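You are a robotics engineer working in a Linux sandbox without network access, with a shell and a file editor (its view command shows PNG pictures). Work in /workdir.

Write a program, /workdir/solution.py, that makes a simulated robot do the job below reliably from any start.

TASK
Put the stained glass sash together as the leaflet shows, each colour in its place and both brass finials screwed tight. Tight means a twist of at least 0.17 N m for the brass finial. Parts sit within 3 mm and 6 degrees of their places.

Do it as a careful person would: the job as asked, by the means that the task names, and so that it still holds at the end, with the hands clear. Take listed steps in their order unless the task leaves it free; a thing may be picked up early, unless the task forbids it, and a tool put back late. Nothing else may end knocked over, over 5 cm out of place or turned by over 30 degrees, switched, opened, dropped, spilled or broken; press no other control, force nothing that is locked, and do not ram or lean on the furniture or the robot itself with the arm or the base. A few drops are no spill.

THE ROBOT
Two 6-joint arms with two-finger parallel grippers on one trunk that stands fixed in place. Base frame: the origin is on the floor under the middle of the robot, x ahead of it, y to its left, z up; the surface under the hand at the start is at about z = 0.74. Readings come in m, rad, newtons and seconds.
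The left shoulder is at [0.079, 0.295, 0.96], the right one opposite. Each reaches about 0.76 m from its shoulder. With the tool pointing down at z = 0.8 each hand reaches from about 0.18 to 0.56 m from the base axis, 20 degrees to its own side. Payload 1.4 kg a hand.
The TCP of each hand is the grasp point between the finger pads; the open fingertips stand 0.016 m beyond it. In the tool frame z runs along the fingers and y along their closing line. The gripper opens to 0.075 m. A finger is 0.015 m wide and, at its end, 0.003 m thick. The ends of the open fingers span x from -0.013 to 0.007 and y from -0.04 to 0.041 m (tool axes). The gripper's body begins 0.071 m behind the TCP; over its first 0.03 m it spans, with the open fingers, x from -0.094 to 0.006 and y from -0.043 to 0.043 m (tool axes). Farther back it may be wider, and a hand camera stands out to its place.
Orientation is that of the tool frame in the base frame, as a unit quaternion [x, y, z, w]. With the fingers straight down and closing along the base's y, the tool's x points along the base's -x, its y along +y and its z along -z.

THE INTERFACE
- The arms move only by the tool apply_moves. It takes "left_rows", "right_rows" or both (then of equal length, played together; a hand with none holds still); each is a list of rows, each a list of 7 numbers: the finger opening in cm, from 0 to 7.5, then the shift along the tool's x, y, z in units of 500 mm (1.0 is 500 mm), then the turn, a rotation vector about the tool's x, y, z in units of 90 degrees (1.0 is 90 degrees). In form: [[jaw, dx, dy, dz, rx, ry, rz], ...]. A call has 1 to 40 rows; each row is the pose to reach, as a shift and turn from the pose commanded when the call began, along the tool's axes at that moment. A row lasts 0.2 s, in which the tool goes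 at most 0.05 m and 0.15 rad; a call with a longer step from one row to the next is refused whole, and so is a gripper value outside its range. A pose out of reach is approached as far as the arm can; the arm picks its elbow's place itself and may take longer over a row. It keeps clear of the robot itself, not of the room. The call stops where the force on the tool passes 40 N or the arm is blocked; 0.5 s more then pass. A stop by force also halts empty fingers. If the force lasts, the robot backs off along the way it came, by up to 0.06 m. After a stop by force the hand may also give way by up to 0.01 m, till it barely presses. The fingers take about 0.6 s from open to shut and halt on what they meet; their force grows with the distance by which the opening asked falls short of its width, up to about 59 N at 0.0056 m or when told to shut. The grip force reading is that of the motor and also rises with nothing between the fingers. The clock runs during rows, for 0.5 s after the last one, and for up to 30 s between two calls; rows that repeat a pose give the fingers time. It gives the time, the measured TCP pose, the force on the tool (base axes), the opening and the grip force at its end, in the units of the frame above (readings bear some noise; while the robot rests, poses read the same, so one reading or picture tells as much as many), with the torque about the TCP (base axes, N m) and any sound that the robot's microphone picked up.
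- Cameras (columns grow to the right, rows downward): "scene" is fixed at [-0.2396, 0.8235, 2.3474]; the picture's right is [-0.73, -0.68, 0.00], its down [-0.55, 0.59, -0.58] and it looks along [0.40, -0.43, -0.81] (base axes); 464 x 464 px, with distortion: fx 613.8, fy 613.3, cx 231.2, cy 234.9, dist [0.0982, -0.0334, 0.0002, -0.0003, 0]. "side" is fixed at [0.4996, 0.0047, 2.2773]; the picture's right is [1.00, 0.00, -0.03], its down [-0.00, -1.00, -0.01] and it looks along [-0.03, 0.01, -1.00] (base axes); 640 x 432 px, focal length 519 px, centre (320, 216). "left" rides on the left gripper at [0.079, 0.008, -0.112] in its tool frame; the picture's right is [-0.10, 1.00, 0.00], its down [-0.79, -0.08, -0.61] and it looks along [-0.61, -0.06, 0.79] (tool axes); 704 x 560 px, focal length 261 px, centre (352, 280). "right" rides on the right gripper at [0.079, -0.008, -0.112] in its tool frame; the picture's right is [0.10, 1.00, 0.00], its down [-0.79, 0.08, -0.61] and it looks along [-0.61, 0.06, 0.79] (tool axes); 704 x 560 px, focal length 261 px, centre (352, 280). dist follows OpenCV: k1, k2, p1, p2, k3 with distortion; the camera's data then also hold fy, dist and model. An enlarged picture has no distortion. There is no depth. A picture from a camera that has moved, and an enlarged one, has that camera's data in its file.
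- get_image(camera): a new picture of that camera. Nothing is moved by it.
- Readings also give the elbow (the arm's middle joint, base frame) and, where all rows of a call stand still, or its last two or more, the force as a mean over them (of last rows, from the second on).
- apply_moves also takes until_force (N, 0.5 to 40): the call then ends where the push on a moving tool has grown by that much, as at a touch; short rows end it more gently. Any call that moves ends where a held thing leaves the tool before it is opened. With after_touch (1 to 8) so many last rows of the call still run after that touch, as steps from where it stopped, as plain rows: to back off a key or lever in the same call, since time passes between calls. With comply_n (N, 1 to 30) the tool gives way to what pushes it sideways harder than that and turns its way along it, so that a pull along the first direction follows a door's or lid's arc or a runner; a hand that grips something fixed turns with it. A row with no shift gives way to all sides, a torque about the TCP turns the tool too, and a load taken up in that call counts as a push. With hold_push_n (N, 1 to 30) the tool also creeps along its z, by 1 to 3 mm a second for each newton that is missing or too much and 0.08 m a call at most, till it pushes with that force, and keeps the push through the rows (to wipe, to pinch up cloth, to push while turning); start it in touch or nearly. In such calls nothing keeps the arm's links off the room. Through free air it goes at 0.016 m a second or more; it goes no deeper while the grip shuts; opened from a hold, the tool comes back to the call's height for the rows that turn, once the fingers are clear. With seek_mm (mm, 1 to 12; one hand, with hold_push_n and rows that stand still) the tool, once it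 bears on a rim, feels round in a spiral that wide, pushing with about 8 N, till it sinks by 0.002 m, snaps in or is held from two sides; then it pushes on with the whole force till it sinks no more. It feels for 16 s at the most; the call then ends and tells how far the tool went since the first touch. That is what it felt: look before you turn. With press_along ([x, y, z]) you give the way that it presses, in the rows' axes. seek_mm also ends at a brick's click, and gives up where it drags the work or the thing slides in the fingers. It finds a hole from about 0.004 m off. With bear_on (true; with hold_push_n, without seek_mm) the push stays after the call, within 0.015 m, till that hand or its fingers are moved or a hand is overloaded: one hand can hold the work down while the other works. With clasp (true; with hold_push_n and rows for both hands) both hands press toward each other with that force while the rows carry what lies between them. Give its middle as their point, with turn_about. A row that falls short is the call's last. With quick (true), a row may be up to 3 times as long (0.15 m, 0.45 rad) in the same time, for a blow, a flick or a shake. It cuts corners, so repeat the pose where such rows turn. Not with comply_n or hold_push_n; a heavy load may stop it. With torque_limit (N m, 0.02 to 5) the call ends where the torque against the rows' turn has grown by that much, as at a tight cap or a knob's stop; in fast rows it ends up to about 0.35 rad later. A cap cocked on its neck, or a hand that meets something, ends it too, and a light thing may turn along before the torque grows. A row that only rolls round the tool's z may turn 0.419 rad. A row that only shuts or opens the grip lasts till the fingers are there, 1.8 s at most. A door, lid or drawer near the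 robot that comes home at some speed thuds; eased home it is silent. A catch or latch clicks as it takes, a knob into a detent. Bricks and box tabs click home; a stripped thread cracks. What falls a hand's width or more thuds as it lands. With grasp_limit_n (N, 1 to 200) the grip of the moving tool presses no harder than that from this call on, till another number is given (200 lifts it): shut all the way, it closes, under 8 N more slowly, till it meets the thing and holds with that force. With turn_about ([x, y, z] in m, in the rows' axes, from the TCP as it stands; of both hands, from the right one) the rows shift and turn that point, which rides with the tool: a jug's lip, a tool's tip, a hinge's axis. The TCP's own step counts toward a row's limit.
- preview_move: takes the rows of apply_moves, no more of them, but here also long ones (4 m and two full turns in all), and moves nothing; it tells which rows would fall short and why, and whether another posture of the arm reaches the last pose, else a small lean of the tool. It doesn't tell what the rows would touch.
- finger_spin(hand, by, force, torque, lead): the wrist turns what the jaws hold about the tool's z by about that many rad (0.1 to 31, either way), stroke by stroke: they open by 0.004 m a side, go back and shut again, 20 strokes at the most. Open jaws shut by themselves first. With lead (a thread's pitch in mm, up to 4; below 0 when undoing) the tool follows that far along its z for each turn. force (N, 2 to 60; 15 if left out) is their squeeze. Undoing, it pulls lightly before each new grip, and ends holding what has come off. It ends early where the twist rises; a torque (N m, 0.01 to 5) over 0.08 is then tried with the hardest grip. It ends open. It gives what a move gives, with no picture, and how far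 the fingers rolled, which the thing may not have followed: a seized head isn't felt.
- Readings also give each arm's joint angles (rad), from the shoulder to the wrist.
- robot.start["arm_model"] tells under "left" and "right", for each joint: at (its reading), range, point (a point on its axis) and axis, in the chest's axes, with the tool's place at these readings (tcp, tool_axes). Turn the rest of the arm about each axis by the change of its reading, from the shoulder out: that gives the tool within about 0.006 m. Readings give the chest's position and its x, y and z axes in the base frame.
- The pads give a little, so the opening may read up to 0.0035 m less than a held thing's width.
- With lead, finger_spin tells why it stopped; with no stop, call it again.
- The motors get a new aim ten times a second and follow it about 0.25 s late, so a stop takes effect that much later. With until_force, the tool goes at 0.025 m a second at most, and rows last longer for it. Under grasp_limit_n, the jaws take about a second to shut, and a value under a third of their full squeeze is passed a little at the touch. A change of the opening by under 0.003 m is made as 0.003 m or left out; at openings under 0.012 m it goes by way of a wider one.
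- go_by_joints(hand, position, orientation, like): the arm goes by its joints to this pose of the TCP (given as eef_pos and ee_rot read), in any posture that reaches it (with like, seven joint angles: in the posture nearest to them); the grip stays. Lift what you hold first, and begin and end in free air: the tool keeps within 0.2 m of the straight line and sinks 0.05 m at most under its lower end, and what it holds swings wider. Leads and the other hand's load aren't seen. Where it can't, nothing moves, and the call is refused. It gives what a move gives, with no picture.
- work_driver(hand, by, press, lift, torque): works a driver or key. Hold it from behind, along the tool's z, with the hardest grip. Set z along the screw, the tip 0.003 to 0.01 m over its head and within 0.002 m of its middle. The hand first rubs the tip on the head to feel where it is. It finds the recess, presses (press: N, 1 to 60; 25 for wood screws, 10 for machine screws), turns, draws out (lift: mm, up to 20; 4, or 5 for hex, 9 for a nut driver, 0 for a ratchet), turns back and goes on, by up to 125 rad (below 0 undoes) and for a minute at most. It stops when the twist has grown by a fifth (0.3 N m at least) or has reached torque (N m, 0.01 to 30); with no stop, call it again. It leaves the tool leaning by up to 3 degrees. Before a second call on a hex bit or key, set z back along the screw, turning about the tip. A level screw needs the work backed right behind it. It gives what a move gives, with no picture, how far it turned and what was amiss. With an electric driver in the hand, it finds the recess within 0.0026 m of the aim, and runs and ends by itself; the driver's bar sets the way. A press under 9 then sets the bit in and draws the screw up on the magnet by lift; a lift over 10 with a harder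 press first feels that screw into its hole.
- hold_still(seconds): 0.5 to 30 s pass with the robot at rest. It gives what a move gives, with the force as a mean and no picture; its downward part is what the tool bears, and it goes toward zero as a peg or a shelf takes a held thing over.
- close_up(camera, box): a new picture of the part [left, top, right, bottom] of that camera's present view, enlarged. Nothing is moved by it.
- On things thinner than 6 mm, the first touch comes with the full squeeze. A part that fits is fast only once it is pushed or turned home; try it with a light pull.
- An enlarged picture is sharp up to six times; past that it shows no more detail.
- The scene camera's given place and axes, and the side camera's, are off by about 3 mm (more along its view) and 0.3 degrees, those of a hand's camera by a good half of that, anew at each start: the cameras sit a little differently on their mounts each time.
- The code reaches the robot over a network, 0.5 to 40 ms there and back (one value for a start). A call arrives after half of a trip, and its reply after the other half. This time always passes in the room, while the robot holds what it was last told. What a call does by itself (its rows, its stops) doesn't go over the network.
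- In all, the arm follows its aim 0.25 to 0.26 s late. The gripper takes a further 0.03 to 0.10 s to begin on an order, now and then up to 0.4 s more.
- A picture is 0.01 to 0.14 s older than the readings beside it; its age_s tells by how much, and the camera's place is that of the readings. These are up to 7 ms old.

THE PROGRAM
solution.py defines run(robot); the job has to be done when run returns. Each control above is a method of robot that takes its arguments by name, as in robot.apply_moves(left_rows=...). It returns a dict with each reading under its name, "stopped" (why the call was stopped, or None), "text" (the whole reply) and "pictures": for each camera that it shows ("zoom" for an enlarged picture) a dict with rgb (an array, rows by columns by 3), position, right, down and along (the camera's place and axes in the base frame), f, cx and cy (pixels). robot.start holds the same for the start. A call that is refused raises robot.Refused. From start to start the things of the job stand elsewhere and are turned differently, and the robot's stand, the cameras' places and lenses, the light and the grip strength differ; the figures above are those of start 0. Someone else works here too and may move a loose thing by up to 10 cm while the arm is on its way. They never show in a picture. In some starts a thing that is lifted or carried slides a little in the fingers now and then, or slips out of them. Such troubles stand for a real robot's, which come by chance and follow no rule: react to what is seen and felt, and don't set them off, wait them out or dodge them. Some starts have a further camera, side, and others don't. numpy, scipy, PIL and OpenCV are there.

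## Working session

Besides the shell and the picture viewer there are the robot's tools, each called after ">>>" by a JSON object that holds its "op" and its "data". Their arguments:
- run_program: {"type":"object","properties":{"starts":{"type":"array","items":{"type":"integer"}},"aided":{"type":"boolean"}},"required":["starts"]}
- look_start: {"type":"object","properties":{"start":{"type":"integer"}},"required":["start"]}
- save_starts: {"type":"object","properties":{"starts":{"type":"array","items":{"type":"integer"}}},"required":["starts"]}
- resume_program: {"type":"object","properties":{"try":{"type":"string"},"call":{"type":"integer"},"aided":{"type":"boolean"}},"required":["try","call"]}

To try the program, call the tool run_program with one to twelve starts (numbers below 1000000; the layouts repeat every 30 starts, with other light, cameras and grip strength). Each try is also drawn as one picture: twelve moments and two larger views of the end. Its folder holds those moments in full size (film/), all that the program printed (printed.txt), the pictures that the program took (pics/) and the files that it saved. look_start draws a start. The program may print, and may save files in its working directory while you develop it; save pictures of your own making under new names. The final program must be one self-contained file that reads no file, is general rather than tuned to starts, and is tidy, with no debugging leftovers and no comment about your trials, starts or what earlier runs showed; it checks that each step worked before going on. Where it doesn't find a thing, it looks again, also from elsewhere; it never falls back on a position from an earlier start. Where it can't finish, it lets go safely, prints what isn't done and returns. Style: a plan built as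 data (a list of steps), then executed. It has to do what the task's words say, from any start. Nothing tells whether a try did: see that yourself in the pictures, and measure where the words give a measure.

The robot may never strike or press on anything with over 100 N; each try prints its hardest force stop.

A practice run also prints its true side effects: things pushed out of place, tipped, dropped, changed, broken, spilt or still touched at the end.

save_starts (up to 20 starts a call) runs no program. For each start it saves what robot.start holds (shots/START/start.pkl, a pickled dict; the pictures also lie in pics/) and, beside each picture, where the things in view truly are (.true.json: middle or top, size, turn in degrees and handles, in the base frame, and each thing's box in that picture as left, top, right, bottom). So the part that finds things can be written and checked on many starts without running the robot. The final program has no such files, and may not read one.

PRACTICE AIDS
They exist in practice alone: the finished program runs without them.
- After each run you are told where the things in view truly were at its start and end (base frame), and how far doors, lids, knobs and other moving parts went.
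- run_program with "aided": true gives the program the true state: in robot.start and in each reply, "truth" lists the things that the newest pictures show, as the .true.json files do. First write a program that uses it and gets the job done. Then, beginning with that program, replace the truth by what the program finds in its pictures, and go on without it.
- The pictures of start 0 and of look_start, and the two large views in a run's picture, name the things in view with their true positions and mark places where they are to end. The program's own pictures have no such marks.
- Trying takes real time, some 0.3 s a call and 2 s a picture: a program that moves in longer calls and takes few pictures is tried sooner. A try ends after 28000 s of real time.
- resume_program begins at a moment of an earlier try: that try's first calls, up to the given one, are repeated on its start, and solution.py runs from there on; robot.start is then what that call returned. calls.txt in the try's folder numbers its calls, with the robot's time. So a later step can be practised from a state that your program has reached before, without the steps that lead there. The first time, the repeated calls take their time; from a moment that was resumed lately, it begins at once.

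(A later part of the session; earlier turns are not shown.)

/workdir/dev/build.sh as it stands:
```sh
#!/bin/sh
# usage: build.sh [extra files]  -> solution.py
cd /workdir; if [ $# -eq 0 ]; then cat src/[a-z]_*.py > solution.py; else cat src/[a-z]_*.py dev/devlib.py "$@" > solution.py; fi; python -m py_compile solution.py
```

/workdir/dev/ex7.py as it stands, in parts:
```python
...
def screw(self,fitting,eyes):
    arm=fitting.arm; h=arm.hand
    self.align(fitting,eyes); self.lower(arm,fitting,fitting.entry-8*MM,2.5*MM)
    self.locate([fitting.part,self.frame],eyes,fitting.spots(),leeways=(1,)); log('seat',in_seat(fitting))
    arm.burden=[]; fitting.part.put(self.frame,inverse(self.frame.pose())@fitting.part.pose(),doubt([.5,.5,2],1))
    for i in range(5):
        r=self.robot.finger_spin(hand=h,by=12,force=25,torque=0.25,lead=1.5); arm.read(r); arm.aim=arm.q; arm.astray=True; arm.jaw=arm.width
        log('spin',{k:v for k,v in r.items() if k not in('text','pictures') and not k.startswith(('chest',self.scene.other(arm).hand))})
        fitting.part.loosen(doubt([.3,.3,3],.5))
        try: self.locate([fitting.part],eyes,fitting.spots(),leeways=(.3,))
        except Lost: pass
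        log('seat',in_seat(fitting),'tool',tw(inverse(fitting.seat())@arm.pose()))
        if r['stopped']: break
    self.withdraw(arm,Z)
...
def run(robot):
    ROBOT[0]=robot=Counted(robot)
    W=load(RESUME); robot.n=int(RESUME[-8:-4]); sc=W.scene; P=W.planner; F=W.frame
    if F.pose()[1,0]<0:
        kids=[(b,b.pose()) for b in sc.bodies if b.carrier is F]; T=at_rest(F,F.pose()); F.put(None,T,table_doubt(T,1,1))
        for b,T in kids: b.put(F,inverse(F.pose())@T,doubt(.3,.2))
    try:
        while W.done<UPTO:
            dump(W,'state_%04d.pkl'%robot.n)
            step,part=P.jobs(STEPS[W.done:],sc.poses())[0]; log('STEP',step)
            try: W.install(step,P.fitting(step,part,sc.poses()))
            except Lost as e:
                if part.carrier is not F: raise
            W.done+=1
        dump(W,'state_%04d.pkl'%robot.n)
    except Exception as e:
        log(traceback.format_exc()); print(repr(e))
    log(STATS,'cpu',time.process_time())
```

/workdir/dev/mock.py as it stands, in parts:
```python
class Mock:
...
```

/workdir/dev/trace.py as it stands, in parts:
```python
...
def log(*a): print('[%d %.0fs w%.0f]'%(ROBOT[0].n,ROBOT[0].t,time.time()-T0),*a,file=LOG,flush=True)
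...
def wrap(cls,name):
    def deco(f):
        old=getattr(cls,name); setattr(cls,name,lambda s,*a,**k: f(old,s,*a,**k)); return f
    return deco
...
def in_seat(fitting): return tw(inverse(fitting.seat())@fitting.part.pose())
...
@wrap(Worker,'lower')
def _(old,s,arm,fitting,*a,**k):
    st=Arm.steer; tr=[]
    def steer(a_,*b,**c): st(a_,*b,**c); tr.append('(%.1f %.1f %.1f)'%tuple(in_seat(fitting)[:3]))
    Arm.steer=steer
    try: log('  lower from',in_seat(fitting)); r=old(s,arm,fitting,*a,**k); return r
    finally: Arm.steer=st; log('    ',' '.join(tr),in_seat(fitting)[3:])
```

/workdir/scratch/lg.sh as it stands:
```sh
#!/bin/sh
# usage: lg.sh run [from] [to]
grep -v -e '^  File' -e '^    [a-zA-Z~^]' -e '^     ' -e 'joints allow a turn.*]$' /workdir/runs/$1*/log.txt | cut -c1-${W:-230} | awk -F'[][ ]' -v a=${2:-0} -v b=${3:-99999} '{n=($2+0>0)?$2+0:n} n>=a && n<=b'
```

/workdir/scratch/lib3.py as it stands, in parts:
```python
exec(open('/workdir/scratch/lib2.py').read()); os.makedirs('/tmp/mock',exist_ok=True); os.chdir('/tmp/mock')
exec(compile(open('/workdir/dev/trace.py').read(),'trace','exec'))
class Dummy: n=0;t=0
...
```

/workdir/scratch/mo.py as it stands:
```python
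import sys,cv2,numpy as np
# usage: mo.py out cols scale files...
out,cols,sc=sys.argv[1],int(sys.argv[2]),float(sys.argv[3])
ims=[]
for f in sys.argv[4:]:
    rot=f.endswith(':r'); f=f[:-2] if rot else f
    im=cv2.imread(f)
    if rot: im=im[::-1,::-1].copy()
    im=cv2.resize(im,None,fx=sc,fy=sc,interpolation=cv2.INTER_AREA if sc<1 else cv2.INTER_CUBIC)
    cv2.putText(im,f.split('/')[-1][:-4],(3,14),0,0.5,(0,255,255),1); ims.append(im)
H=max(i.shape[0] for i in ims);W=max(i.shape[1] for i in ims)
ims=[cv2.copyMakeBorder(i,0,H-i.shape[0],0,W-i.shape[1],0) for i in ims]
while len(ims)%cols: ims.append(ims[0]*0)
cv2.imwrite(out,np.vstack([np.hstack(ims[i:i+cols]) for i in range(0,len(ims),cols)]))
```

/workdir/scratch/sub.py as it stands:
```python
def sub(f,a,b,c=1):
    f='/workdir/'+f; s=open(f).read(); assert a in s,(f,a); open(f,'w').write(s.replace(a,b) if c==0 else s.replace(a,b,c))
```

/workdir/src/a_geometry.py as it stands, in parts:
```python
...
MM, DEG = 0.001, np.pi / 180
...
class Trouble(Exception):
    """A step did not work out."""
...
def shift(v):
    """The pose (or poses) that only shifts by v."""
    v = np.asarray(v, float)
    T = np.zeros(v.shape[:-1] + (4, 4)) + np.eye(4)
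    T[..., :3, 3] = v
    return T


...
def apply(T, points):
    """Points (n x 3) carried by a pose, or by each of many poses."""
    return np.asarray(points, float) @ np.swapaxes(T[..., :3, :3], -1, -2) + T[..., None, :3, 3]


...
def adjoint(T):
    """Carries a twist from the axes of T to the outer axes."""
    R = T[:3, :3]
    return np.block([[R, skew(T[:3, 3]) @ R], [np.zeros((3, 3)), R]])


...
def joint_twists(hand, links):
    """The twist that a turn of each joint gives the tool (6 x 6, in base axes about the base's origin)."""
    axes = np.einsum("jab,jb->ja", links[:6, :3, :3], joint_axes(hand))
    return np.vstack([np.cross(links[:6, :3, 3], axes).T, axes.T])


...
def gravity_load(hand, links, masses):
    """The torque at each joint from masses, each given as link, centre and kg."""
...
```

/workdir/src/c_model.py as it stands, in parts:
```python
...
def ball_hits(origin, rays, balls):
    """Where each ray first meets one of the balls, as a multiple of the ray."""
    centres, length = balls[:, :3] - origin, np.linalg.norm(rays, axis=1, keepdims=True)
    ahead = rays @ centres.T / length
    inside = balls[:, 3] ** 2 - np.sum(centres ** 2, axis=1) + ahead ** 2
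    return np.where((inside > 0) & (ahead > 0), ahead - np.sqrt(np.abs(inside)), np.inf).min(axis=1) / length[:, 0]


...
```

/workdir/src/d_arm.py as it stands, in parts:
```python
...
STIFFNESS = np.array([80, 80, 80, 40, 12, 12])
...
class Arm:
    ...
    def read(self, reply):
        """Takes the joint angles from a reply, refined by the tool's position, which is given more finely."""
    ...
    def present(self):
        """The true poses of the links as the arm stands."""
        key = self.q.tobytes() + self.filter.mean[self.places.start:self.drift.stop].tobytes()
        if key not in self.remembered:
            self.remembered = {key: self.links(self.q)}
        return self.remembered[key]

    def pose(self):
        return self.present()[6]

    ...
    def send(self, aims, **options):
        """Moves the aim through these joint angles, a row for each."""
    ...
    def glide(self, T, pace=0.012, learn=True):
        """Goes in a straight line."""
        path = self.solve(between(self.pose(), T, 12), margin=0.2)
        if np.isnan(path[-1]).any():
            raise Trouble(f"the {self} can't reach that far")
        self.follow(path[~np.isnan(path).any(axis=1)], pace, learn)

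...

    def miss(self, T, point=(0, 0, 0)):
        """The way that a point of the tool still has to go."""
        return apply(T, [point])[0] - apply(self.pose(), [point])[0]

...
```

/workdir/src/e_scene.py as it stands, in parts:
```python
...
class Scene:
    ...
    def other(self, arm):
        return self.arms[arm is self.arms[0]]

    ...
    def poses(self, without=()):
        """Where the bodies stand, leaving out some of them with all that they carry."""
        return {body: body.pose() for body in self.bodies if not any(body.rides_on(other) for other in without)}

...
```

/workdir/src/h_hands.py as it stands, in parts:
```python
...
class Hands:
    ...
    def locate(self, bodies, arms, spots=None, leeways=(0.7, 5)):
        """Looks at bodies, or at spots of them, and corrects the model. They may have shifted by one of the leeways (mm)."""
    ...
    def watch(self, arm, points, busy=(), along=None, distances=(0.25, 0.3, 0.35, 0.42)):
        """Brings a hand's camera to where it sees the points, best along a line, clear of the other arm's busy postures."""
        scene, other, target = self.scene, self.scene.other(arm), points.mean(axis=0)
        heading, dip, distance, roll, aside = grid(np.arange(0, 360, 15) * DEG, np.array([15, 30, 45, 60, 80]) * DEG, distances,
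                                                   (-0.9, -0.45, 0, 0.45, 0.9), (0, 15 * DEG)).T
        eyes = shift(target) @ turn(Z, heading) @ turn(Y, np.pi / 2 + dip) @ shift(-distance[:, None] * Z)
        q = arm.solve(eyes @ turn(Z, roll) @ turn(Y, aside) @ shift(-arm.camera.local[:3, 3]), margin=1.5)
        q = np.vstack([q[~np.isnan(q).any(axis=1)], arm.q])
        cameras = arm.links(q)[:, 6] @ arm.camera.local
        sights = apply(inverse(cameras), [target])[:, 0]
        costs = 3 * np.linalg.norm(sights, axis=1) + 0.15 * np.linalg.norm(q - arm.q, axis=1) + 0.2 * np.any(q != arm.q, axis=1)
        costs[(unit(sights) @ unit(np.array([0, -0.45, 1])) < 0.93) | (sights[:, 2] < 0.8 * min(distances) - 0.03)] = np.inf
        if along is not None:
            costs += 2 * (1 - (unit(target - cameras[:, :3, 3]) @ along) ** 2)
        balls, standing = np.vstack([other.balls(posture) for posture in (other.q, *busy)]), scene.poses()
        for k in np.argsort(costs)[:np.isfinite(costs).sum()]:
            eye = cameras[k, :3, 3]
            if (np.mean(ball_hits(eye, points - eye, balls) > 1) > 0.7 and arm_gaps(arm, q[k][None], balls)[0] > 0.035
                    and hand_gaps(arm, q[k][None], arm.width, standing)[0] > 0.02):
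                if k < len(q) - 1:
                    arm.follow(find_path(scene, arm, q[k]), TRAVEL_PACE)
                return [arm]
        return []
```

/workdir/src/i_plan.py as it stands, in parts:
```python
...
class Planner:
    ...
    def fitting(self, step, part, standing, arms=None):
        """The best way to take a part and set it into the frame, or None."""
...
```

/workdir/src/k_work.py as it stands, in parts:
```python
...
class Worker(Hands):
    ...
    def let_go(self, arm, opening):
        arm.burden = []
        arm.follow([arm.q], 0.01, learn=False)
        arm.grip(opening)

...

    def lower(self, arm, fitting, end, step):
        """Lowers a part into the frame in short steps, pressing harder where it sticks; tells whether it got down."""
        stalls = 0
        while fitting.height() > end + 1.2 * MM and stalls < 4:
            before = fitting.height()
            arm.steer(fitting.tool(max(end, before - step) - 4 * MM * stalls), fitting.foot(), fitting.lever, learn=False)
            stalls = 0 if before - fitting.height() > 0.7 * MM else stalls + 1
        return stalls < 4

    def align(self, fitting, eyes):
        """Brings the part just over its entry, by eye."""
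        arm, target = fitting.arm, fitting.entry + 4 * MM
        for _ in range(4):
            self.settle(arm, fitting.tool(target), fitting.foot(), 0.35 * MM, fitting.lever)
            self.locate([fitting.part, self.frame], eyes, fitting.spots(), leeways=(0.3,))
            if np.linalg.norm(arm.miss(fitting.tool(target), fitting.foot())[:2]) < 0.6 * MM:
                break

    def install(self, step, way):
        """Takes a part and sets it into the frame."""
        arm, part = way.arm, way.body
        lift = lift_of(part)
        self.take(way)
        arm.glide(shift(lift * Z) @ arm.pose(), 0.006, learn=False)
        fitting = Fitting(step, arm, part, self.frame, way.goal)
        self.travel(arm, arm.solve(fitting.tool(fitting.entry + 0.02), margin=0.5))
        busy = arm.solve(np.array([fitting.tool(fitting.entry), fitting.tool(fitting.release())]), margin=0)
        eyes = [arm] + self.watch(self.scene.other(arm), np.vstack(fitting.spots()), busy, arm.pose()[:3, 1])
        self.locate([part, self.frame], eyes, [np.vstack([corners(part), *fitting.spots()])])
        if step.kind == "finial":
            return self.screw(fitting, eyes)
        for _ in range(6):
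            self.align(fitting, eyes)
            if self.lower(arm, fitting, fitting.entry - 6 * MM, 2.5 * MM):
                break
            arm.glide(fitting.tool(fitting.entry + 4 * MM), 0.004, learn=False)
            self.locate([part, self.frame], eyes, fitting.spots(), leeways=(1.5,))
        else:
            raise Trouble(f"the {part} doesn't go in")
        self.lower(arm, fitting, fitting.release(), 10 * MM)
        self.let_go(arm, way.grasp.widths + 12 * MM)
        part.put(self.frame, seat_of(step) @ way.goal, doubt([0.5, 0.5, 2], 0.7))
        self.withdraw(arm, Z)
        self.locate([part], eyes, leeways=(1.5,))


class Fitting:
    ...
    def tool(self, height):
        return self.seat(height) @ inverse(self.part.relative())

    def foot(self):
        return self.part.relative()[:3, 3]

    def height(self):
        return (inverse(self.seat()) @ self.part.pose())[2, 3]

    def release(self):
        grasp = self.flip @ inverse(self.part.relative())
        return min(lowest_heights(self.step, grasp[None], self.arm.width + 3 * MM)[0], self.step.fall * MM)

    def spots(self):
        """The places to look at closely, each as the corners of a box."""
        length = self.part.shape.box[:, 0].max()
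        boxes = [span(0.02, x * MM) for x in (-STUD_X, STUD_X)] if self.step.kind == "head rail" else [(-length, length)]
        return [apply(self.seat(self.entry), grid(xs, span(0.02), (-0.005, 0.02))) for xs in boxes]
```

View /workdir/scratch/a.png

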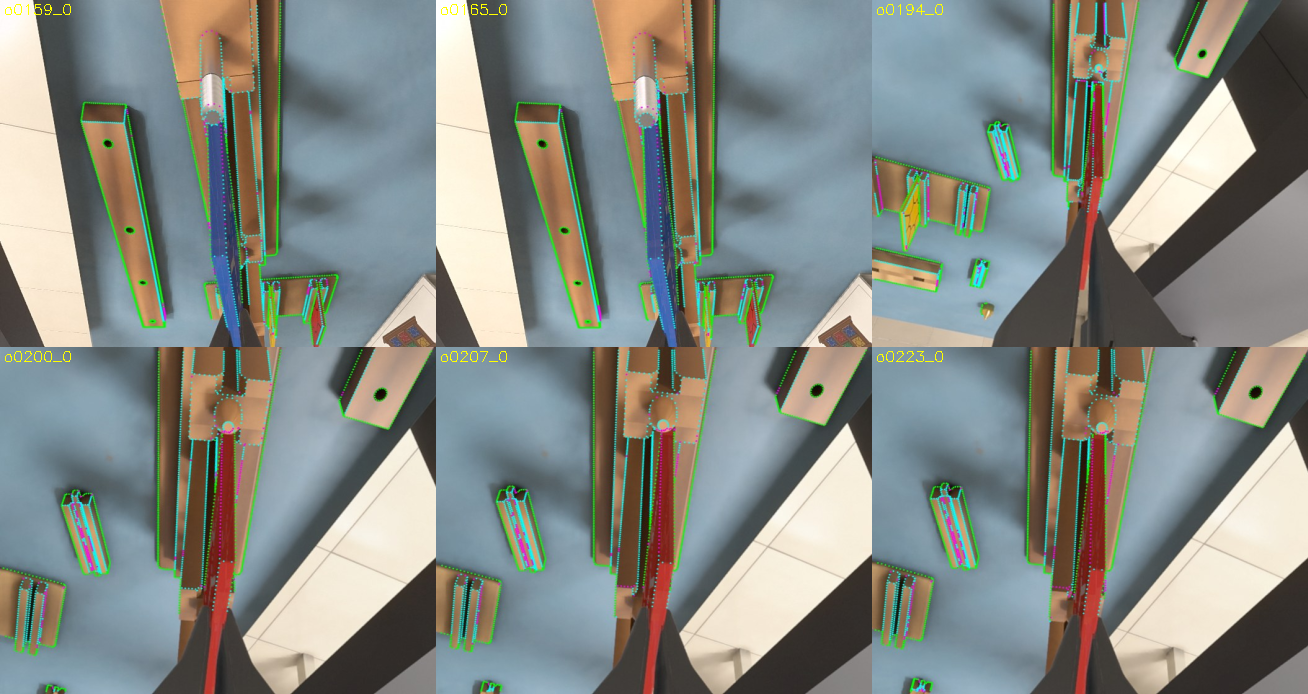

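```bash
cd /workdir && python - <<'EOF'
exec(open('/workdir/scratch/sub.py').read())
sub('src/h_hands.py','''        balls, standing = np.vstack([other.balls(posture) for posture in (other.q, *busy)]), scene.poses()
''','''        hiding, standing = other.balls(), scene.poses()
        balls = np.vstack([hiding, *[other.balls(posture) for posture in busy if not np.isnan(posture).any()]])
''')
sub('src/h_hands.py','ball_hits(eye, points - eye, balls) > 1','ball_hits(eye, points - eye, hiding) > 1')
sub('src/d_arm.py','''    def miss(self''','''    def press(self, force, point):
        """Pushes with a force at a point of the tool, for a moment, and lets the tool go where it is pushed."""
        at = apply(self.pose(), [point])[0]
        torques = (adjoint(shift(-at)) @ joint_twists(self.hand, self.present()))[:3].T @ force
        rest = self.q - gravity_load(self.hand, self.present(), self.burden) / STIFFNESS + self.lags.mean(axis=0)
        self.send(rest + np.outer([0.5, 1, 1], torques / STIFFNESS))

    def miss(self''')
s=open('src/k_work.py').read()
i=s.index('    def lower(self'); j=s.index('    def align(')
s=s[:i]+'''    def lower(self, fitting, end):
        """Lowers a part into the frame, in short steps through the entry; pushes where it sticks, and gives up if it stays."""
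        arm, stalls = fitting.arm, 0
        while fitting.height() > end + 1.2 * MM and stalls < 4:
            before = fitting.height()
            if stalls < 2:
                step = 3 * MM if before > fitting.entry - 5 * MM else 12 * MM
                arm.steer(fitting.tool(max(end, before - step) - 1.5 * MM * stalls), fitting.foot(), fitting.lever, learn=False)
            else:
                arm.press(-(3 * stalls - 1) * Z, fitting.foot())
            stalls = 0 if before - fitting.height() > (0.7 if stalls < 2 else 2.5) * MM else stalls + 1

'''+s[j:]
i=s.index('        for _ in range(6):\n            self.align'); j=s.index('        self.let_go(arm, way.grasp.widths')
s=s[:i]+'''        for _ in range(6):
            self.align(fitting, eyes)
            self.lower(fitting, fitting.release())
            if fitting.height() < max(fitting.release() + 4 * MM, 0.6 * fitting.entry):
                break
            arm.glide(fitting.tool(fitting.entry + 6 * MM), 0.004, learn=False)
            self.locate([part, self.frame], eyes, fitting.spots(), leeways=(1.5,))
        else:
            raise Trouble(f"the {part} doesn't go in")
'''+s[j:]
open('src/k_work.py','w').write(s)
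sub('dev/trace.py','''def _(old,s,arm,fitting,*a,**k):
    st=Arm.steer; tr=[]
    def steer(a_,*b,**c): st(a_,*b,**c); tr.append('(%.1f %.1f %.1f)'%tuple(in_seat(fitting)[:3]))
    Arm.steer=steer
    try: log('  lower from',in_seat(fitting)); r=old(s,arm,fitting,*a,**k); return r
    finally: Arm.steer=st;''','''def _(old,s,fitting,*a,**k):
    st,pr=Arm.steer,Arm.press; tr=[]
    def steer(a_,*b,**c): st(a_,*b,**c); tr.append('(%.1f %.1f %.1f)'%tuple(in_seat(fitting)[:3]))
    def press(a_,*b,**c): pr(a_,*b,**c); tr.append('P(%.1f %.1f %.1f)'%tuple(in_seat(fitting)[:3]))
    Arm.steer,Arm.press=steer,press
    try: log('  lower from',in_seat(fitting)); r=old(s,fitting,*a,**k); return r
    finally: Arm.steer,Arm.press=st,pr;''')
sub('dev/ex7.py','self.lower(arm,fitting,fitting.entry-8*MM,2.5*MM)','self.lower(fitting,fitting.entry-8*MM)')
sub('dev/ex7.py','''            except Lost as e:
                if part.carrier is not F: raise
''','''            except Lost as e:
                if part.carrier is not F or step.kind!='finial': raise
''')
EOF
cat > scratch/m2.py <<'EOF'
exec(open('/workdir/scratch/lib2.py').read()); os.makedirs('/tmp/mock',exist_ok=True); os.chdir('/tmp/mock')
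for f in ['/workdir/dev/mock.py','/workdir/dev/trace.py',sys.argv[1]]: exec(compile(open(f).read(),f,'exec'))
def dump(*a): pass
m=Mock(int(sys.argv[2])); START=int(sys.argv[2]); STIFFNESS=STIFFNESS*1e3
@wrap(Worker,'take')
def _(old,s,way): m.width_of=lambda h: float(way.grasp.widths); old(s,way)
_load=load
def load(n):
    W=_load(n)
    for a in W.arms: m.q[a.hand]=a.q; a.aim=a.q; a.lags*=1e-3
    return W
t=time.time(); run(m); print(m.calls,m.rows,m.pics,time.time()-t)
EOF
OMP_NUM_THREADS=1 python scratch/m2.py /workdir/dev/ex7.py 7 > scratch/mock.txt 2>&1; grep -e STEP -e Error -e Trouble -e 'look.*frame.*' scratch/mock.txt | cut -c1-70 | awk '/STEP/{print; n=0; next} n++<1'; tail -3 scratch/mock.txt | cut -c1-200
```

```text
[146 0s w0] STEP Step(kind='blue pane', x=87.4, z=26, entry=137, fall=
[157 0s w1]   look lr blue pane 0.60/0.60 d[0. 0. 0. 0. 0. 0.]; frame 
[177 0s w1] STEP Step(kind='red pane', x=0, z=26, entry=137, fall=48)
[189 0s w5]   look rl red pane 0.60/0.60 d[-0.  0.  0.  0.  0.  0.]; f
[215 0s w5] STEP Step(kind='blue pane', x=-87.4, z=26, entry=137, fall
[226 0s w7]   look rl blue pane 0.60/0.60 d[0. 0. 0. 0. 0. 0.]; frame 
[246 0s w7] STEP Step(kind='cross bar', x=-87.4, z=86.7, entry=76.3, f
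[258 0s w9]   look lr cross bar 0.60/0.60 d[0. 0. 0. 0. 0. 0.]; frame 
[275 0s w9] STEP Step(kind='cross bar', x=0, z=86.7, entry=76.3, fall=
[287 0s w10]   look lr cross bar 0.60/0.60 d[0. 0. 0. 0. 0. 0.]; frame
[304 0s w10] STEP Step(kind='cross bar', x=87.4, z=86.7, entry=76.3, f
[314 0s w12]   look lr cross bar 0.60/0.60 d[ 0.  0. -0.  0.  0.  0.];
[331 0s w12] STEP Step(kind='yellow pane', x=87.4, z=97.4, entry=65.6,
[341 0s w13]   look lr yellow pane 0.60/0.60 d[0. 0. 0. 0. 0. 0.]; fra
[358 0s w13] STEP Step(kind='green pane', x=0, z=97.4, entry=65.6, fal
[370 0s w16]   look lr green pane 0.60/0.60 d[0. 0. 0. 0. 0. 0.]; fram
[393 0s w16] STEP Step(kind='yellow pane', x=-87.4, z=97.4, entry=65.6
[405 0s w20]   look rl yellow pane 0.60/0.60 d[0. 0. 0. 0. 0. 0.]; fra
[428 0s w20] STEP Step(kind='head rail', x=0, z=163, entry=32, fall=0)
[440 0s w24]   look lr head rail 0.60/0.60 d[0. 0. 0. 0. 0. 0.]; frame
[456 0s w24] STEP Step(kind='finial', x=-136, z=183, entry=12, fall=0)
[468 0s w25]   look rl finial 0.60/0.60 d[0. 0. 0. 0. 0. 0.]; frame 0.
[481 0s w25] STEP Step(kind='finial', x=136, z=183, entry=12, fall=0)
[492 0s w25]   look lr finial 0.60/0.60 d[0. 0. 0. 0. 0. 0.]; frame 0.
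[504 0s w25] seat [-0.04 -0.02  4.65  0.14 -0.16 -0.1 ] tool [  -0.09    1.29   24.65 -127.04  127.26   -0.06]
[505 0s w25] {'apply_moves': [237, 0.0, 1558], 'close_up': [118, 0.0, 0], 'get_image': [2, 0.0, 0], 'finger_spin': [2, 0.0, 0]} cpu 25.640781963
359 1558 120 24.843966722488403
```

```bash
cd /workdir && dev/build.sh dev/trace.py dev/ex7.py
```

```text
(no output)
```

>>> {"op": "resume_program", "data": {"try": "013_start7", "call": 146}}

```text
start 7: the program ran to its end; ended at 916 s after 477 calls; force stops 0; side effects: none; picture: runs/015_start7/film.png
truly, at the start (base frame, m): sash frame middle [0.476, 0.027, 0.837], turned -87.0 degrees; upright bar middle [0.454, 0.458, 0.828], turned -88.0 degrees; upright bar middle [0.524, 0.46, 0.828], turned -88.0 degrees; blue pane middle [0.407, 0.268, 0.778], turned -85.0 degrees; red pane middle [0.512, -0.219, 0.778], turned -73.0 degrees; blue pane middle [0.398, -0.255, 0.778], turned -73.0 degrees; yellow pane middle [0.455, -0.237, 0.778], turned -73.0 degrees; green pane middle [0.527, 0.278, 0.778], turned -85.0 degrees; yellow pane middle [0.467, 0.273, 0.778], turned -85.0 degrees; cross bar middle [0.658, 0.094, 0.747], turned -159.0 degrees; cross bar middle [0.382, 0.156, 0.747], turned -63.0 degrees; cross bar middle [0.564, 0.142, 0.747], turned -88.0 degrees; head rail middle [0.277, -0.164, 0.75], turned 101.0 degrees; brass finial middle [0.297, 0.482, 0.752], turned 168.0 degrees; brass finial middle [0.362, 0.012, 0.752], turned -32.0 degrees; mullion block middle [0.489, 0.459, 0.751], turned -88.0 degrees
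truly, at the end (base frame, m): sash frame middle [0.343, -0.001, 0.837], turned -70.0 degrees; upright bar middle [0.329, 0.04, 0.831], turned 110.0 degrees; upright bar middle [0.358, -0.042, 0.831], turned 110.0 degrees; blue pane middle [0.314, 0.081, 0.798], turned -70.0 degrees; red pane middle [0.344, -0.002, 0.798], turned 110.0 degrees; blue pane middle [0.372, -0.084, 0.798], turned -71.0 degrees; yellow pane middle [0.373, -0.083, 0.87], turned -70.0 degrees; green pane middle [0.343, -0.001, 0.87], turned 110.0 degrees; yellow pane middle [0.313, 0.081, 0.87], turned 110.0 degrees; cross bar middle [0.314, 0.081, 0.834], turned 110.0 degrees; cross bar middle [0.343, -0.001, 0.834], turned -70.0 degrees; cross bar middle [0.373, -0.084, 0.834], turned -71.0 degrees; head rail middle [0.256, -0.116, 0.75], turned 100.0 degrees; brass finial middle [0.323, 0.54, 0.756], turned 124.0 degrees; brass finial middle [0.428, -0.483, 0.756], turned 109.0 degrees; pane rack middle [0.455, -0.237, 0.75], turned -72.0 degrees
Trouble('the head rail has been moved')
```

```bash
cd /workdir; grep -v -e '^  File' -e ' settle ' -e 'look . ' -e 'lower from' -e ' take ' -e ' width ' runs/015*/log.txt | sed 's/ *frame [0-9./]* d/ F/; s/  */ /g' | cut -c1-210 | head -120
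```

```text
[146 0s w0] STEP Step(kind='blue pane', x=87.4, z=26, entry=137, fall=48)
[159 292s w29] look lr blue pane 0.75/0.75 d[-0.1 -0. 0.2 0.1 0.1 0.2]; F[ 0.2 -0.7 0.1 0.1 -0.1 -0.1]
[166 300s w42] look lr blue pane 0.74 d[-0.2 -0. 0.3 -0.1 0.1 0. ]; F[ 0.3 0. 0.8 -0. -0. 0. ]
[173 305s w51] look lr blue pane 0.74 d[-0.1 -0. 0.1 -0. 0. -0. ]; F[ 0.3 -0. 0.4 0. -0. 0. ]
[186 326s w83] (1.6 0.7 141.0) (1.1 0.8 138.8) (0.7 0.7 137.1) (-0.4 0.4 134.0) (-0.4 0.2 131.7) (-0.7 0.7 119.5) (-0.3 -0.7 108.5) (0.3 -1.0 96.5) (-0.6 0.1 84.9) (-0.3 -0.7 71.6) (-0.1 -1.0 59.6) (-0.7 -0.2 4
[191 330s w89] look lr blue pane 0.71 d[-0. 1.2 1.8 0.7 0.1 0.3]
[191 330s w89] STEP Step(kind='red pane', x=0, z=26, entry=137, fall=48)
[203 362s w135] look rl red pane 0.62/0.59 d[ 0.4 -0. 0.1 -0.2 -0.1 -0.3]; F[-2.6 0.6 -0.5 0.1 0.2 0.1]
[210 370s w149] look rl red pane 0.58 d[-0.3 0. 0.5 0. 0.1 -0. ]; F[-0.5 0.1 0.4 -0. 0. -0. ]
[214 374s w155] look rl red pane 0.60 d[-0.1 0. 0.2 0. 0. -0. ]; F[-0.2 0. 0.1 -0. 0. -0. ]
[220 380s w166] (0.6 0.6 138.2) (-0.3 -0.0 137.3) (0.6 0.4 137.0) (-0.6 -0.4 136.6) P(-1.2 0.2 136.0) P(-1.7 0.5 135.4) [0.17 0.17 0.24]
[223 382s w171] look rl red pane 0.60 d[-0.4 -0.1 0.8 0. 0.2 -0.1]; F[-1.1 -0. 0.6 -0.1 -0.1 -0. ]
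[229 386s w180] look rl red pane 0.60 d[-0. 0. 0. 0. 0. -0.]; F[-0.1 0. 0.2 -0. 0. 0. ]
[244 410s w220] (-0.0 0.1 138.1) (-0.1 -0.2 137.6) (0.4 -0.5 134.8) (-0.2 0.8 132.8) (-0.4 0.6 132.6) (-0.1 -0.2 132.4) P(-2.2 3.6 124.9) (0.5 -0.2 115.1) (0.4 -0.0 104.8) (0.4 -0.1 95.6) (0.5 0.3 87.1) (0.7 -0
[249 414s w226] look rl red pane 0.65 d[-0.2 0. 0.6 0.2 0. 0.8]
[249 414s w227] STEP Step(kind='blue pane', x=-87.4, z=26, entry=137, fall=48)
[260 434s w257] look rl blue pane 0.68/0.68 d[ 0.1 -0. 0.6 0.1 -0. -0.1]; F[ 1.1 -0.5 -0.3 0.2 -0.1 0.1]
[267 442s w270] look rl blue pane 0.68 d[ 0.1 -0. -0.4 -0. 0.1 -0.1]; F[ 0.7 0.1 -0.6 -0. -0.1 -0. ]
[270 444s w274] look rl blue pane 0.67 d[-0.2 -0. -0.3 -0. 0. -0. ]; F[ 0.2 0. -0.2 -0. -0. -0. ]
[276 451s w285] (-0.0 0.0 139.4) (0.2 -0.4 135.6) (-0.2 0.7 135.5) (-1.0 1.1 135.5) P(-0.8 -0.1 135.3) P(-0.6 -0.6 134.8) [0.09 0.4 0.16]
[279 452s w291] look rl blue pane 0.67 d[-0. 0. 0. 0. 0.1 -0. ]; F[ 0.6 0.1 -0.3 -0.1 -0. -0.1]
[282 454s w296] look rl blue pane 0.66 d[-0.2 0. -0.3 0. 0. 0. ]; F[ 0.1 -0. -0.1 0. 0. -0. ]
[295 474s w323] (-0.4 0.5 139.2) (0.6 0.2 136.8) (0.6 0.2 135.0) (0.6 0.4 132.7) (0.6 0.3 129.1) (0.3 -0.6 117.2) (-0.5 0.4 106.4) (0.6 -0.5 93.7) (0.5 -1.1 81.8) (0.4 -0.4 69.9) (0.0 0.0 59.7) (-0.2 0.2 48.2) 
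[300 478s w328] look rl blue pane 0.66 d[ 0.3 0.1 -1.1 0.4 -0. 0. ]
[300 478s w328] STEP Step(kind='cross bar', x=-87.4, z=86.7, entry=76.3, fall=30)
[313 505s w360] look lr cross bar 0.60/0.60 d[-0.3 -0.1 0. -0.3 0.1 -0.1]; F[-2. -0.4 0.3 0.2 0.1 -0.2]
[317 510s w367] look lr cross bar 0.60 d[-0.1 0. 0.1 -0. 0. 0. ]; F[ 0.3 -0.2 0.4 0. -0. -0. ]
[320 512s w371] look lr cross bar 0.60 d[-0. 0. 0. -0. 0. -0.]; F[ 0.1 -0. 0.1 0. -0. 0. ]
[326 522s w385] (-0.2 -0.2 74.4) (-0.4 -0.2 69.5) (-0.7 -0.2 58.4) (0.3 0.1 48.8) (0.4 -1.3 36.5) (-0.3 -0.2 24.3) [-0.3 0.05 0.01]
[331 526s w391] look lr cross bar 0.57 d[-0.4 0.2 1.8 0.1 0.1 0.3]
[331 526s w391] STEP Step(kind='cross bar', x=0, z=86.7, entry=76.3, fall=30)
[348 555s w427] look lr cross bar 0.54/0.54 d[-0. -0.1 0.8 -0.5 0.1 -0. ]; F[-0.5 -0.2 0. -0. 0.1 0. ]
[355 563s w439] look lr cross bar 0.51 d[-0.2 0. 0.2 -0.1 0.1 -0. ]; F[ 0.5 0. 0.4 0.1 -0.1 0. ]
[362 573s w452] (-0.4 -0.4 76.0) (-1.3 0.1 74.0) (-0.6 -0.6 69.5) (-1.7 0.2 57.1) (-0.2 -0.1 44.8) (-0.8 0.1 33.5) (-0.5 0.6 29.1) [ 0.1 0.01 -0.07]
[367 576s w459] look lr cross bar 0.60 d[-0.4 0.5 2. -0.3 0.2 0.2]
[367 576s w459] STEP Step(kind='cross bar', x=87.4, z=86.7, entry=76.3, fall=30)
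[379 606s w495] look lr cross bar 0.51/0.51 d[-0.8 0. 0.1 -0. 0.3 0. ]; F[-1.4 0. -0.1 0.1 0.2 -0. ]
[384 612s w505] look lr cross bar 0.51 d[-0.1 0. -0.1 -0. 0. -0. ]; F[-0.3 -0. -0. -0. 0. -0. ]
[390 617s w513] look lr cross bar 0.51 d[-0. -0. -0. -0. 0. 0.]; F[ 0. -0. 0.2 0. -0. -0. ]
[400 632s w533] (0.2 0.8 78.5) (1.4 -0.9 77.7) (0.3 -0.2 75.4) (0.3 0.2 73.0) (0.7 -0.1 70.6) (0.1 1.1 59.3) (0.6 -0.3 48.3) (0.3 1.5 37.0) (0.5 0.8 25.6) (0.2 0.6 16.4) [ 0.27 -0.17 -0.22]
[405 635s w539] look lr cross bar 0.59 d[ 0.1 0.2 1.9 -0.3 -0.2 0. ]
[405 635s w539] STEP Step(kind='yellow pane', x=87.4, z=97.4, entry=65.6, fall=0)
[417 668s w586] look lr yellow pane 0.75/0.75 d[-0.3 -0. -0.1 -0.2 0.1 0.2]; F[ 0.2 -0.3 -0. -0.1 0. 0.1]
[424 676s w599] look lr yellow pane 0.73 d[-0. -0. 0.1 0. -0.1 0. ]; F[ 0.5 -0.2 0.7 -0. -0.1 -0.1]
[432 688s w622] (-0.2 -0.5 65.8) (-0.1 1.0 61.9) (0.1 0.0 59.2) (0.1 0.1 47.5) (0.2 -0.1 36.6) (0.3 0.0 24.3) (0.5 0.1 11.8) (0.3 0.3 -0.4) [ 0.06 0.04 -0.13]
[437 692s w630] look lr yellow pane 0.64 d[ 0.2 -0.4 1.9 -0.1 -0.1 -0.3]
[437 692s w630] STEP Step(kind='green pane', x=0, z=97.4, entry=65.6, fall=0)
[447 712s w657] look lr green pane 0.66/0.66 d[ 0.1 -0.2 2. -0.2 0. 0.1]; F[ 0. 0.3 0.9 0. -0. 0. ]
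[454 722s w678] look lr green pane 0.65 d[ 0.1 -0. 0.2 0. -0.1 -0. ]; F[ 0.1 -0.1 0.4 0. -0.1 -0. ]
[461 729s w696] look lr green pane 0.63 d[ 0.7 -0. 0.5 0. -0.4 -0. ]; F[ 0.1 0.1 0.2 0. 0. -0. ]
[468 735s w714] look lr green pane 0.59 d[ 1.1 0.2 0.2 0.1 -0.7 0.1]; F[ 0.1 -0.1 0.1 -0. -0. -0. ]
[475 742s w732] look lr green pane 0.57 d[ 2.6 0.1 0.2 0. -1.7 0. ]; F[ 0.3 -0. 0.5 0.2 -0. -0. ]
[482 751s w757] (0.8 1.0 72.7) (-0.1 -2.2 71.1) (1.7 -2.0 69.2) (0.2 1.3 68.8) (1.0 -1.1 68.2) P(1.7 -0.6 68.7) P(1.8 -0.0 67.9) [-0.11 -0.21 0.19]
[485 753s w764] look lr green pane 0.67 d[ 5.3 -0.2 2.1 -0.1 -5.9 -0.1]; F[-0.1 -0.4 0.8 -0.1 -0.1 -0.1]
[492 763s w793] look lr green pane 0.64 d[-0. -0. 0.2 -0. -0.4 0. ]; F[-0.1 -0.1 0.2 -0. -0.2 -0.1]
[499 769s w814] look lr green pane 0.61 d[ 0.2 -0. -0.2 -0. 0.3 -0. ]; F[-0.1 -0.2 -0.3 -0.2 -0. 0.1]
[505 774s w826] look lr green pane 0.63 d[-0.5 0. 0.3 0. -0. -0. ]; F[ 0.2 0.2 0.4 -0. 0.1 0. ]
[512 780s w839] look lr green pane 0.69 d[-0.4 0. 0.1 -0. -0. 0. ]; F[ 0.4 -0. -0.2 0.2 -0. 0.1]
[518 787s w854] (-5.0 -1.6 64.8) (-1.7 -0.6 63.7) (-4.6 -1.8 63.5) (-4.4 -1.7 63.4) P(-4.7 -1.3 62.4) P(-5.0 -0.5 61.2) [-0.38 1.5 -0.21]
[521 789s w862] look lr green pane 0.68 d[ 0.1 0. 0.2 0. 0. -0. ]; F[-0.3 0.1 0. -0. 0. 0. ]
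[528 795s w875] look lr green pane 0.71 d[-0.1 0. -0.3 -0. 0. -0. ]; F[ 0.2 -0. -0.1 0. -0. -0. ]
[535 802s w889] look lr green pane 0.73 d[-0.2 0. 0. -0. 0. 0. ]; F[ 0. -0.1 0. -0. -0. -0. ]
[540 805s w896] look lr green pane 0.73 d[-0. 0. -0.1 -0. 0. -0. ]; F[-0. 0. -0. 0. -0. 0.]
[547 811s w909] look lr green pane 0.73 d[ 0. 0. 0. 0. -0. -0.]; F[-0. 0. -0. -0. -0. -0.]
[553 819s w924] (-4.7 -1.9 64.7) (-3.8 -1.1 63.2) (-3.8 -1.8 62.6) (-4.2 -1.5 62.4) P(-4.8 -1.3 62.7) P(-4.8 -1.1 62.2) [-0.29 1.24 -0.22]
[556 821s w932] look lr green pane 0.70 d[ 0.2 -0. -0.1 -0. 0. 0. ]; F[-0.1 -0.1 0. -0.2 -0.1 -0.1]
[562 826s w946] look lr green pane 0.72 d[-0.2 0. -0. 0. -0. -0. ]; F[ 0. 0.1 -0. 0.1 0. 0.2]
[569 831s w955] look lr green pane 0.72 d[ 0.4 -0. 0. -0. -0.1 -0. ]; F[-0.1 0.1 -0. 0. 0. 0. ]
[574 840s w977] (1.2 1.5 58.7) (-2.7 -0.9 43.3) (-2.5 -0.8 27.2) (-1.4 -0.3 1.9) (-2.2 -1.2 0.2) [-0.49 0.72 -0.03]
[579 844s w985] look lr green pane 0.71 d[ 0.3 -0.6 0.4 -0.3 -0. 0.1]
[579 844s w986] STEP Step(kind='yellow pane', x=-87.4, z=97.4, entry=65.6, fall=0)
[591 874s w1029] look rl yellow pane 0.68/0.68 d[ 1.1 0. 2.2 0.1 0.1 -0. ]; F[ 0. 0.9 -0.4 0.2 0.2 0.1]
[596 881s w1041] look rl yellow pane 0.60 d[-0.2 0. -0.2 -0. 0.1 -0. ]; F[ 0.4 -0.2 -0.4 0. 0. 0.1]
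[603 886s w1050] look rl yellow pane 0.60 d[-0.1 -0. -0.4 -0. 0. -0. ]; F[ 0.3 -0. -0.2 -0. -0. 0. ]
[605 886s w1053] look rl yellow pane 0.59 d[-0.1 -0. -0. -0. 0. -0. ]; F[ 0. 0.1 -0. 0. -0. -0. ]
[607 886s w1057] look rl yellow pane 0.59 d[-0. 0. 0. 0. 0. -0.]; F[ 0. 0.1 -0. 0. -0. -0. ]
[615 901s w1082] (0.7 0.1 64.8) (0.8 -0.3 60.5) (0.4 -0.4 48.7) (0.6 -0.5 38.3) (0.9 -0.7 28.1) (0.3 -0.2 15.7) (0.2 -0.4 3.4) (0.0 -0.3 0.0) [-0.04 -0.12 -0.18]
[620 905s w1089] look rl yellow pane 0.70 d[ 0.2 0.2 0.4 -0. 0. -0.3]
[620 905s w1090] STEP Step(kind='head rail', x=0, z=163, entry=32, fall=0)
[623 916s w1099] Traceback (most recent call last):
 try: W.install(step,P.fitting(step,part,sc.poses()))
 ~~~~~~~~~^^^^^^^^^^^^^^^^^^^^^^^^^^^^^^^^^^^^^^
 self.take(way)
 ~~~~~~~~~^^^^^
 old=getattr(cls,name); setattr(cls,name,lambda s,*a,**k: f(old,s,*a,**k)); return f
 ~^^^^^^^^^^^^^^
 ~~~^^^^^^^
 raise Trouble(f"the {body} has been moved")
<run_path>.Trouble: the head rail has been moved

[623 916s w1099] {'apply_moves': [348, 895.4000000000004, 1687], 'close_up': [129, 98.15999999999994, 0]} cpu 108.868341674
```

```bash
cd /workdir; scratch/lg.sh 015 437 490 | grep -e settle -e take | sed 's/  */ /g' | cut -c1-150;  scratch/lg.sh 015 620 625 | sed 's/  */ /g' | cut -c1-150 | head -5; python scratch/mo.py scratch/a.png 3 0.6 runs/015_start7/o0447_{0,1}.jpg runs/015_start7/o0454_1.jpg runs/015_start7/o0475_{0,1}.jpg runs/015_start7/o0623_0.jpg
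```

```text
[437 692s w631] take green pane left hand grasp [ -14. -0. 70. -179. 0. 16.] at [52.7 27.8 77.7]
[442 702s w641] settle 0 [-0.45 -1.04 0.05] -> [-0.45 -1.04 0.05] [ 0.11 -0.13 0.2 ]
[452 722s w676] settle 5 [ 2.59 -5.9 -14.34] -> [ 1.89 -4.13 -5.88] [-0.29 0.23 -0.2 ]
[459 729s w694] settle 5 [ 2.6 -3.96 -6.97] -> [ 2.13 -3.62 -5.72] [-0.3 0.04 -0.19]
[466 735s w712] settle 5 [ 2.3 -4.34 -6.74] -> [ 1. -1.09 -1.8 ] [ 0.06 -0.11 -0.06]
[473 742s w729] settle 5 [ 1.53 -1.85 -2.7 ] -> [-2.28 -0.68 -0.35] [-0.29 0.09 -0.15]
[490 763s w791] settle 5 [ 2.33 -4.59 -1.53] -> [ 0.18 -0.15 -3.01] [ 0.1 -0.14 -0.02]
[620 905s w1089] look rl yellow pane 0.70 d[ 0.2 0.2 0.4 -0. 0. -0.3]
[620 905s w1090] STEP Step(kind='head rail', x=0, z=163, entry=32, fall=0)
[620 905s w1090] take head rail left hand grasp [ 1. -0. 22. -179. 0. 16.] at [ 27.7 -16.4 75.1]
[623 916s w1099] look l head rail 0.04/0.55 d[ 1.1 11.6 0.1 0. -0. -0.6]
[623 916s w1099] Traceback (most recent call last):
```

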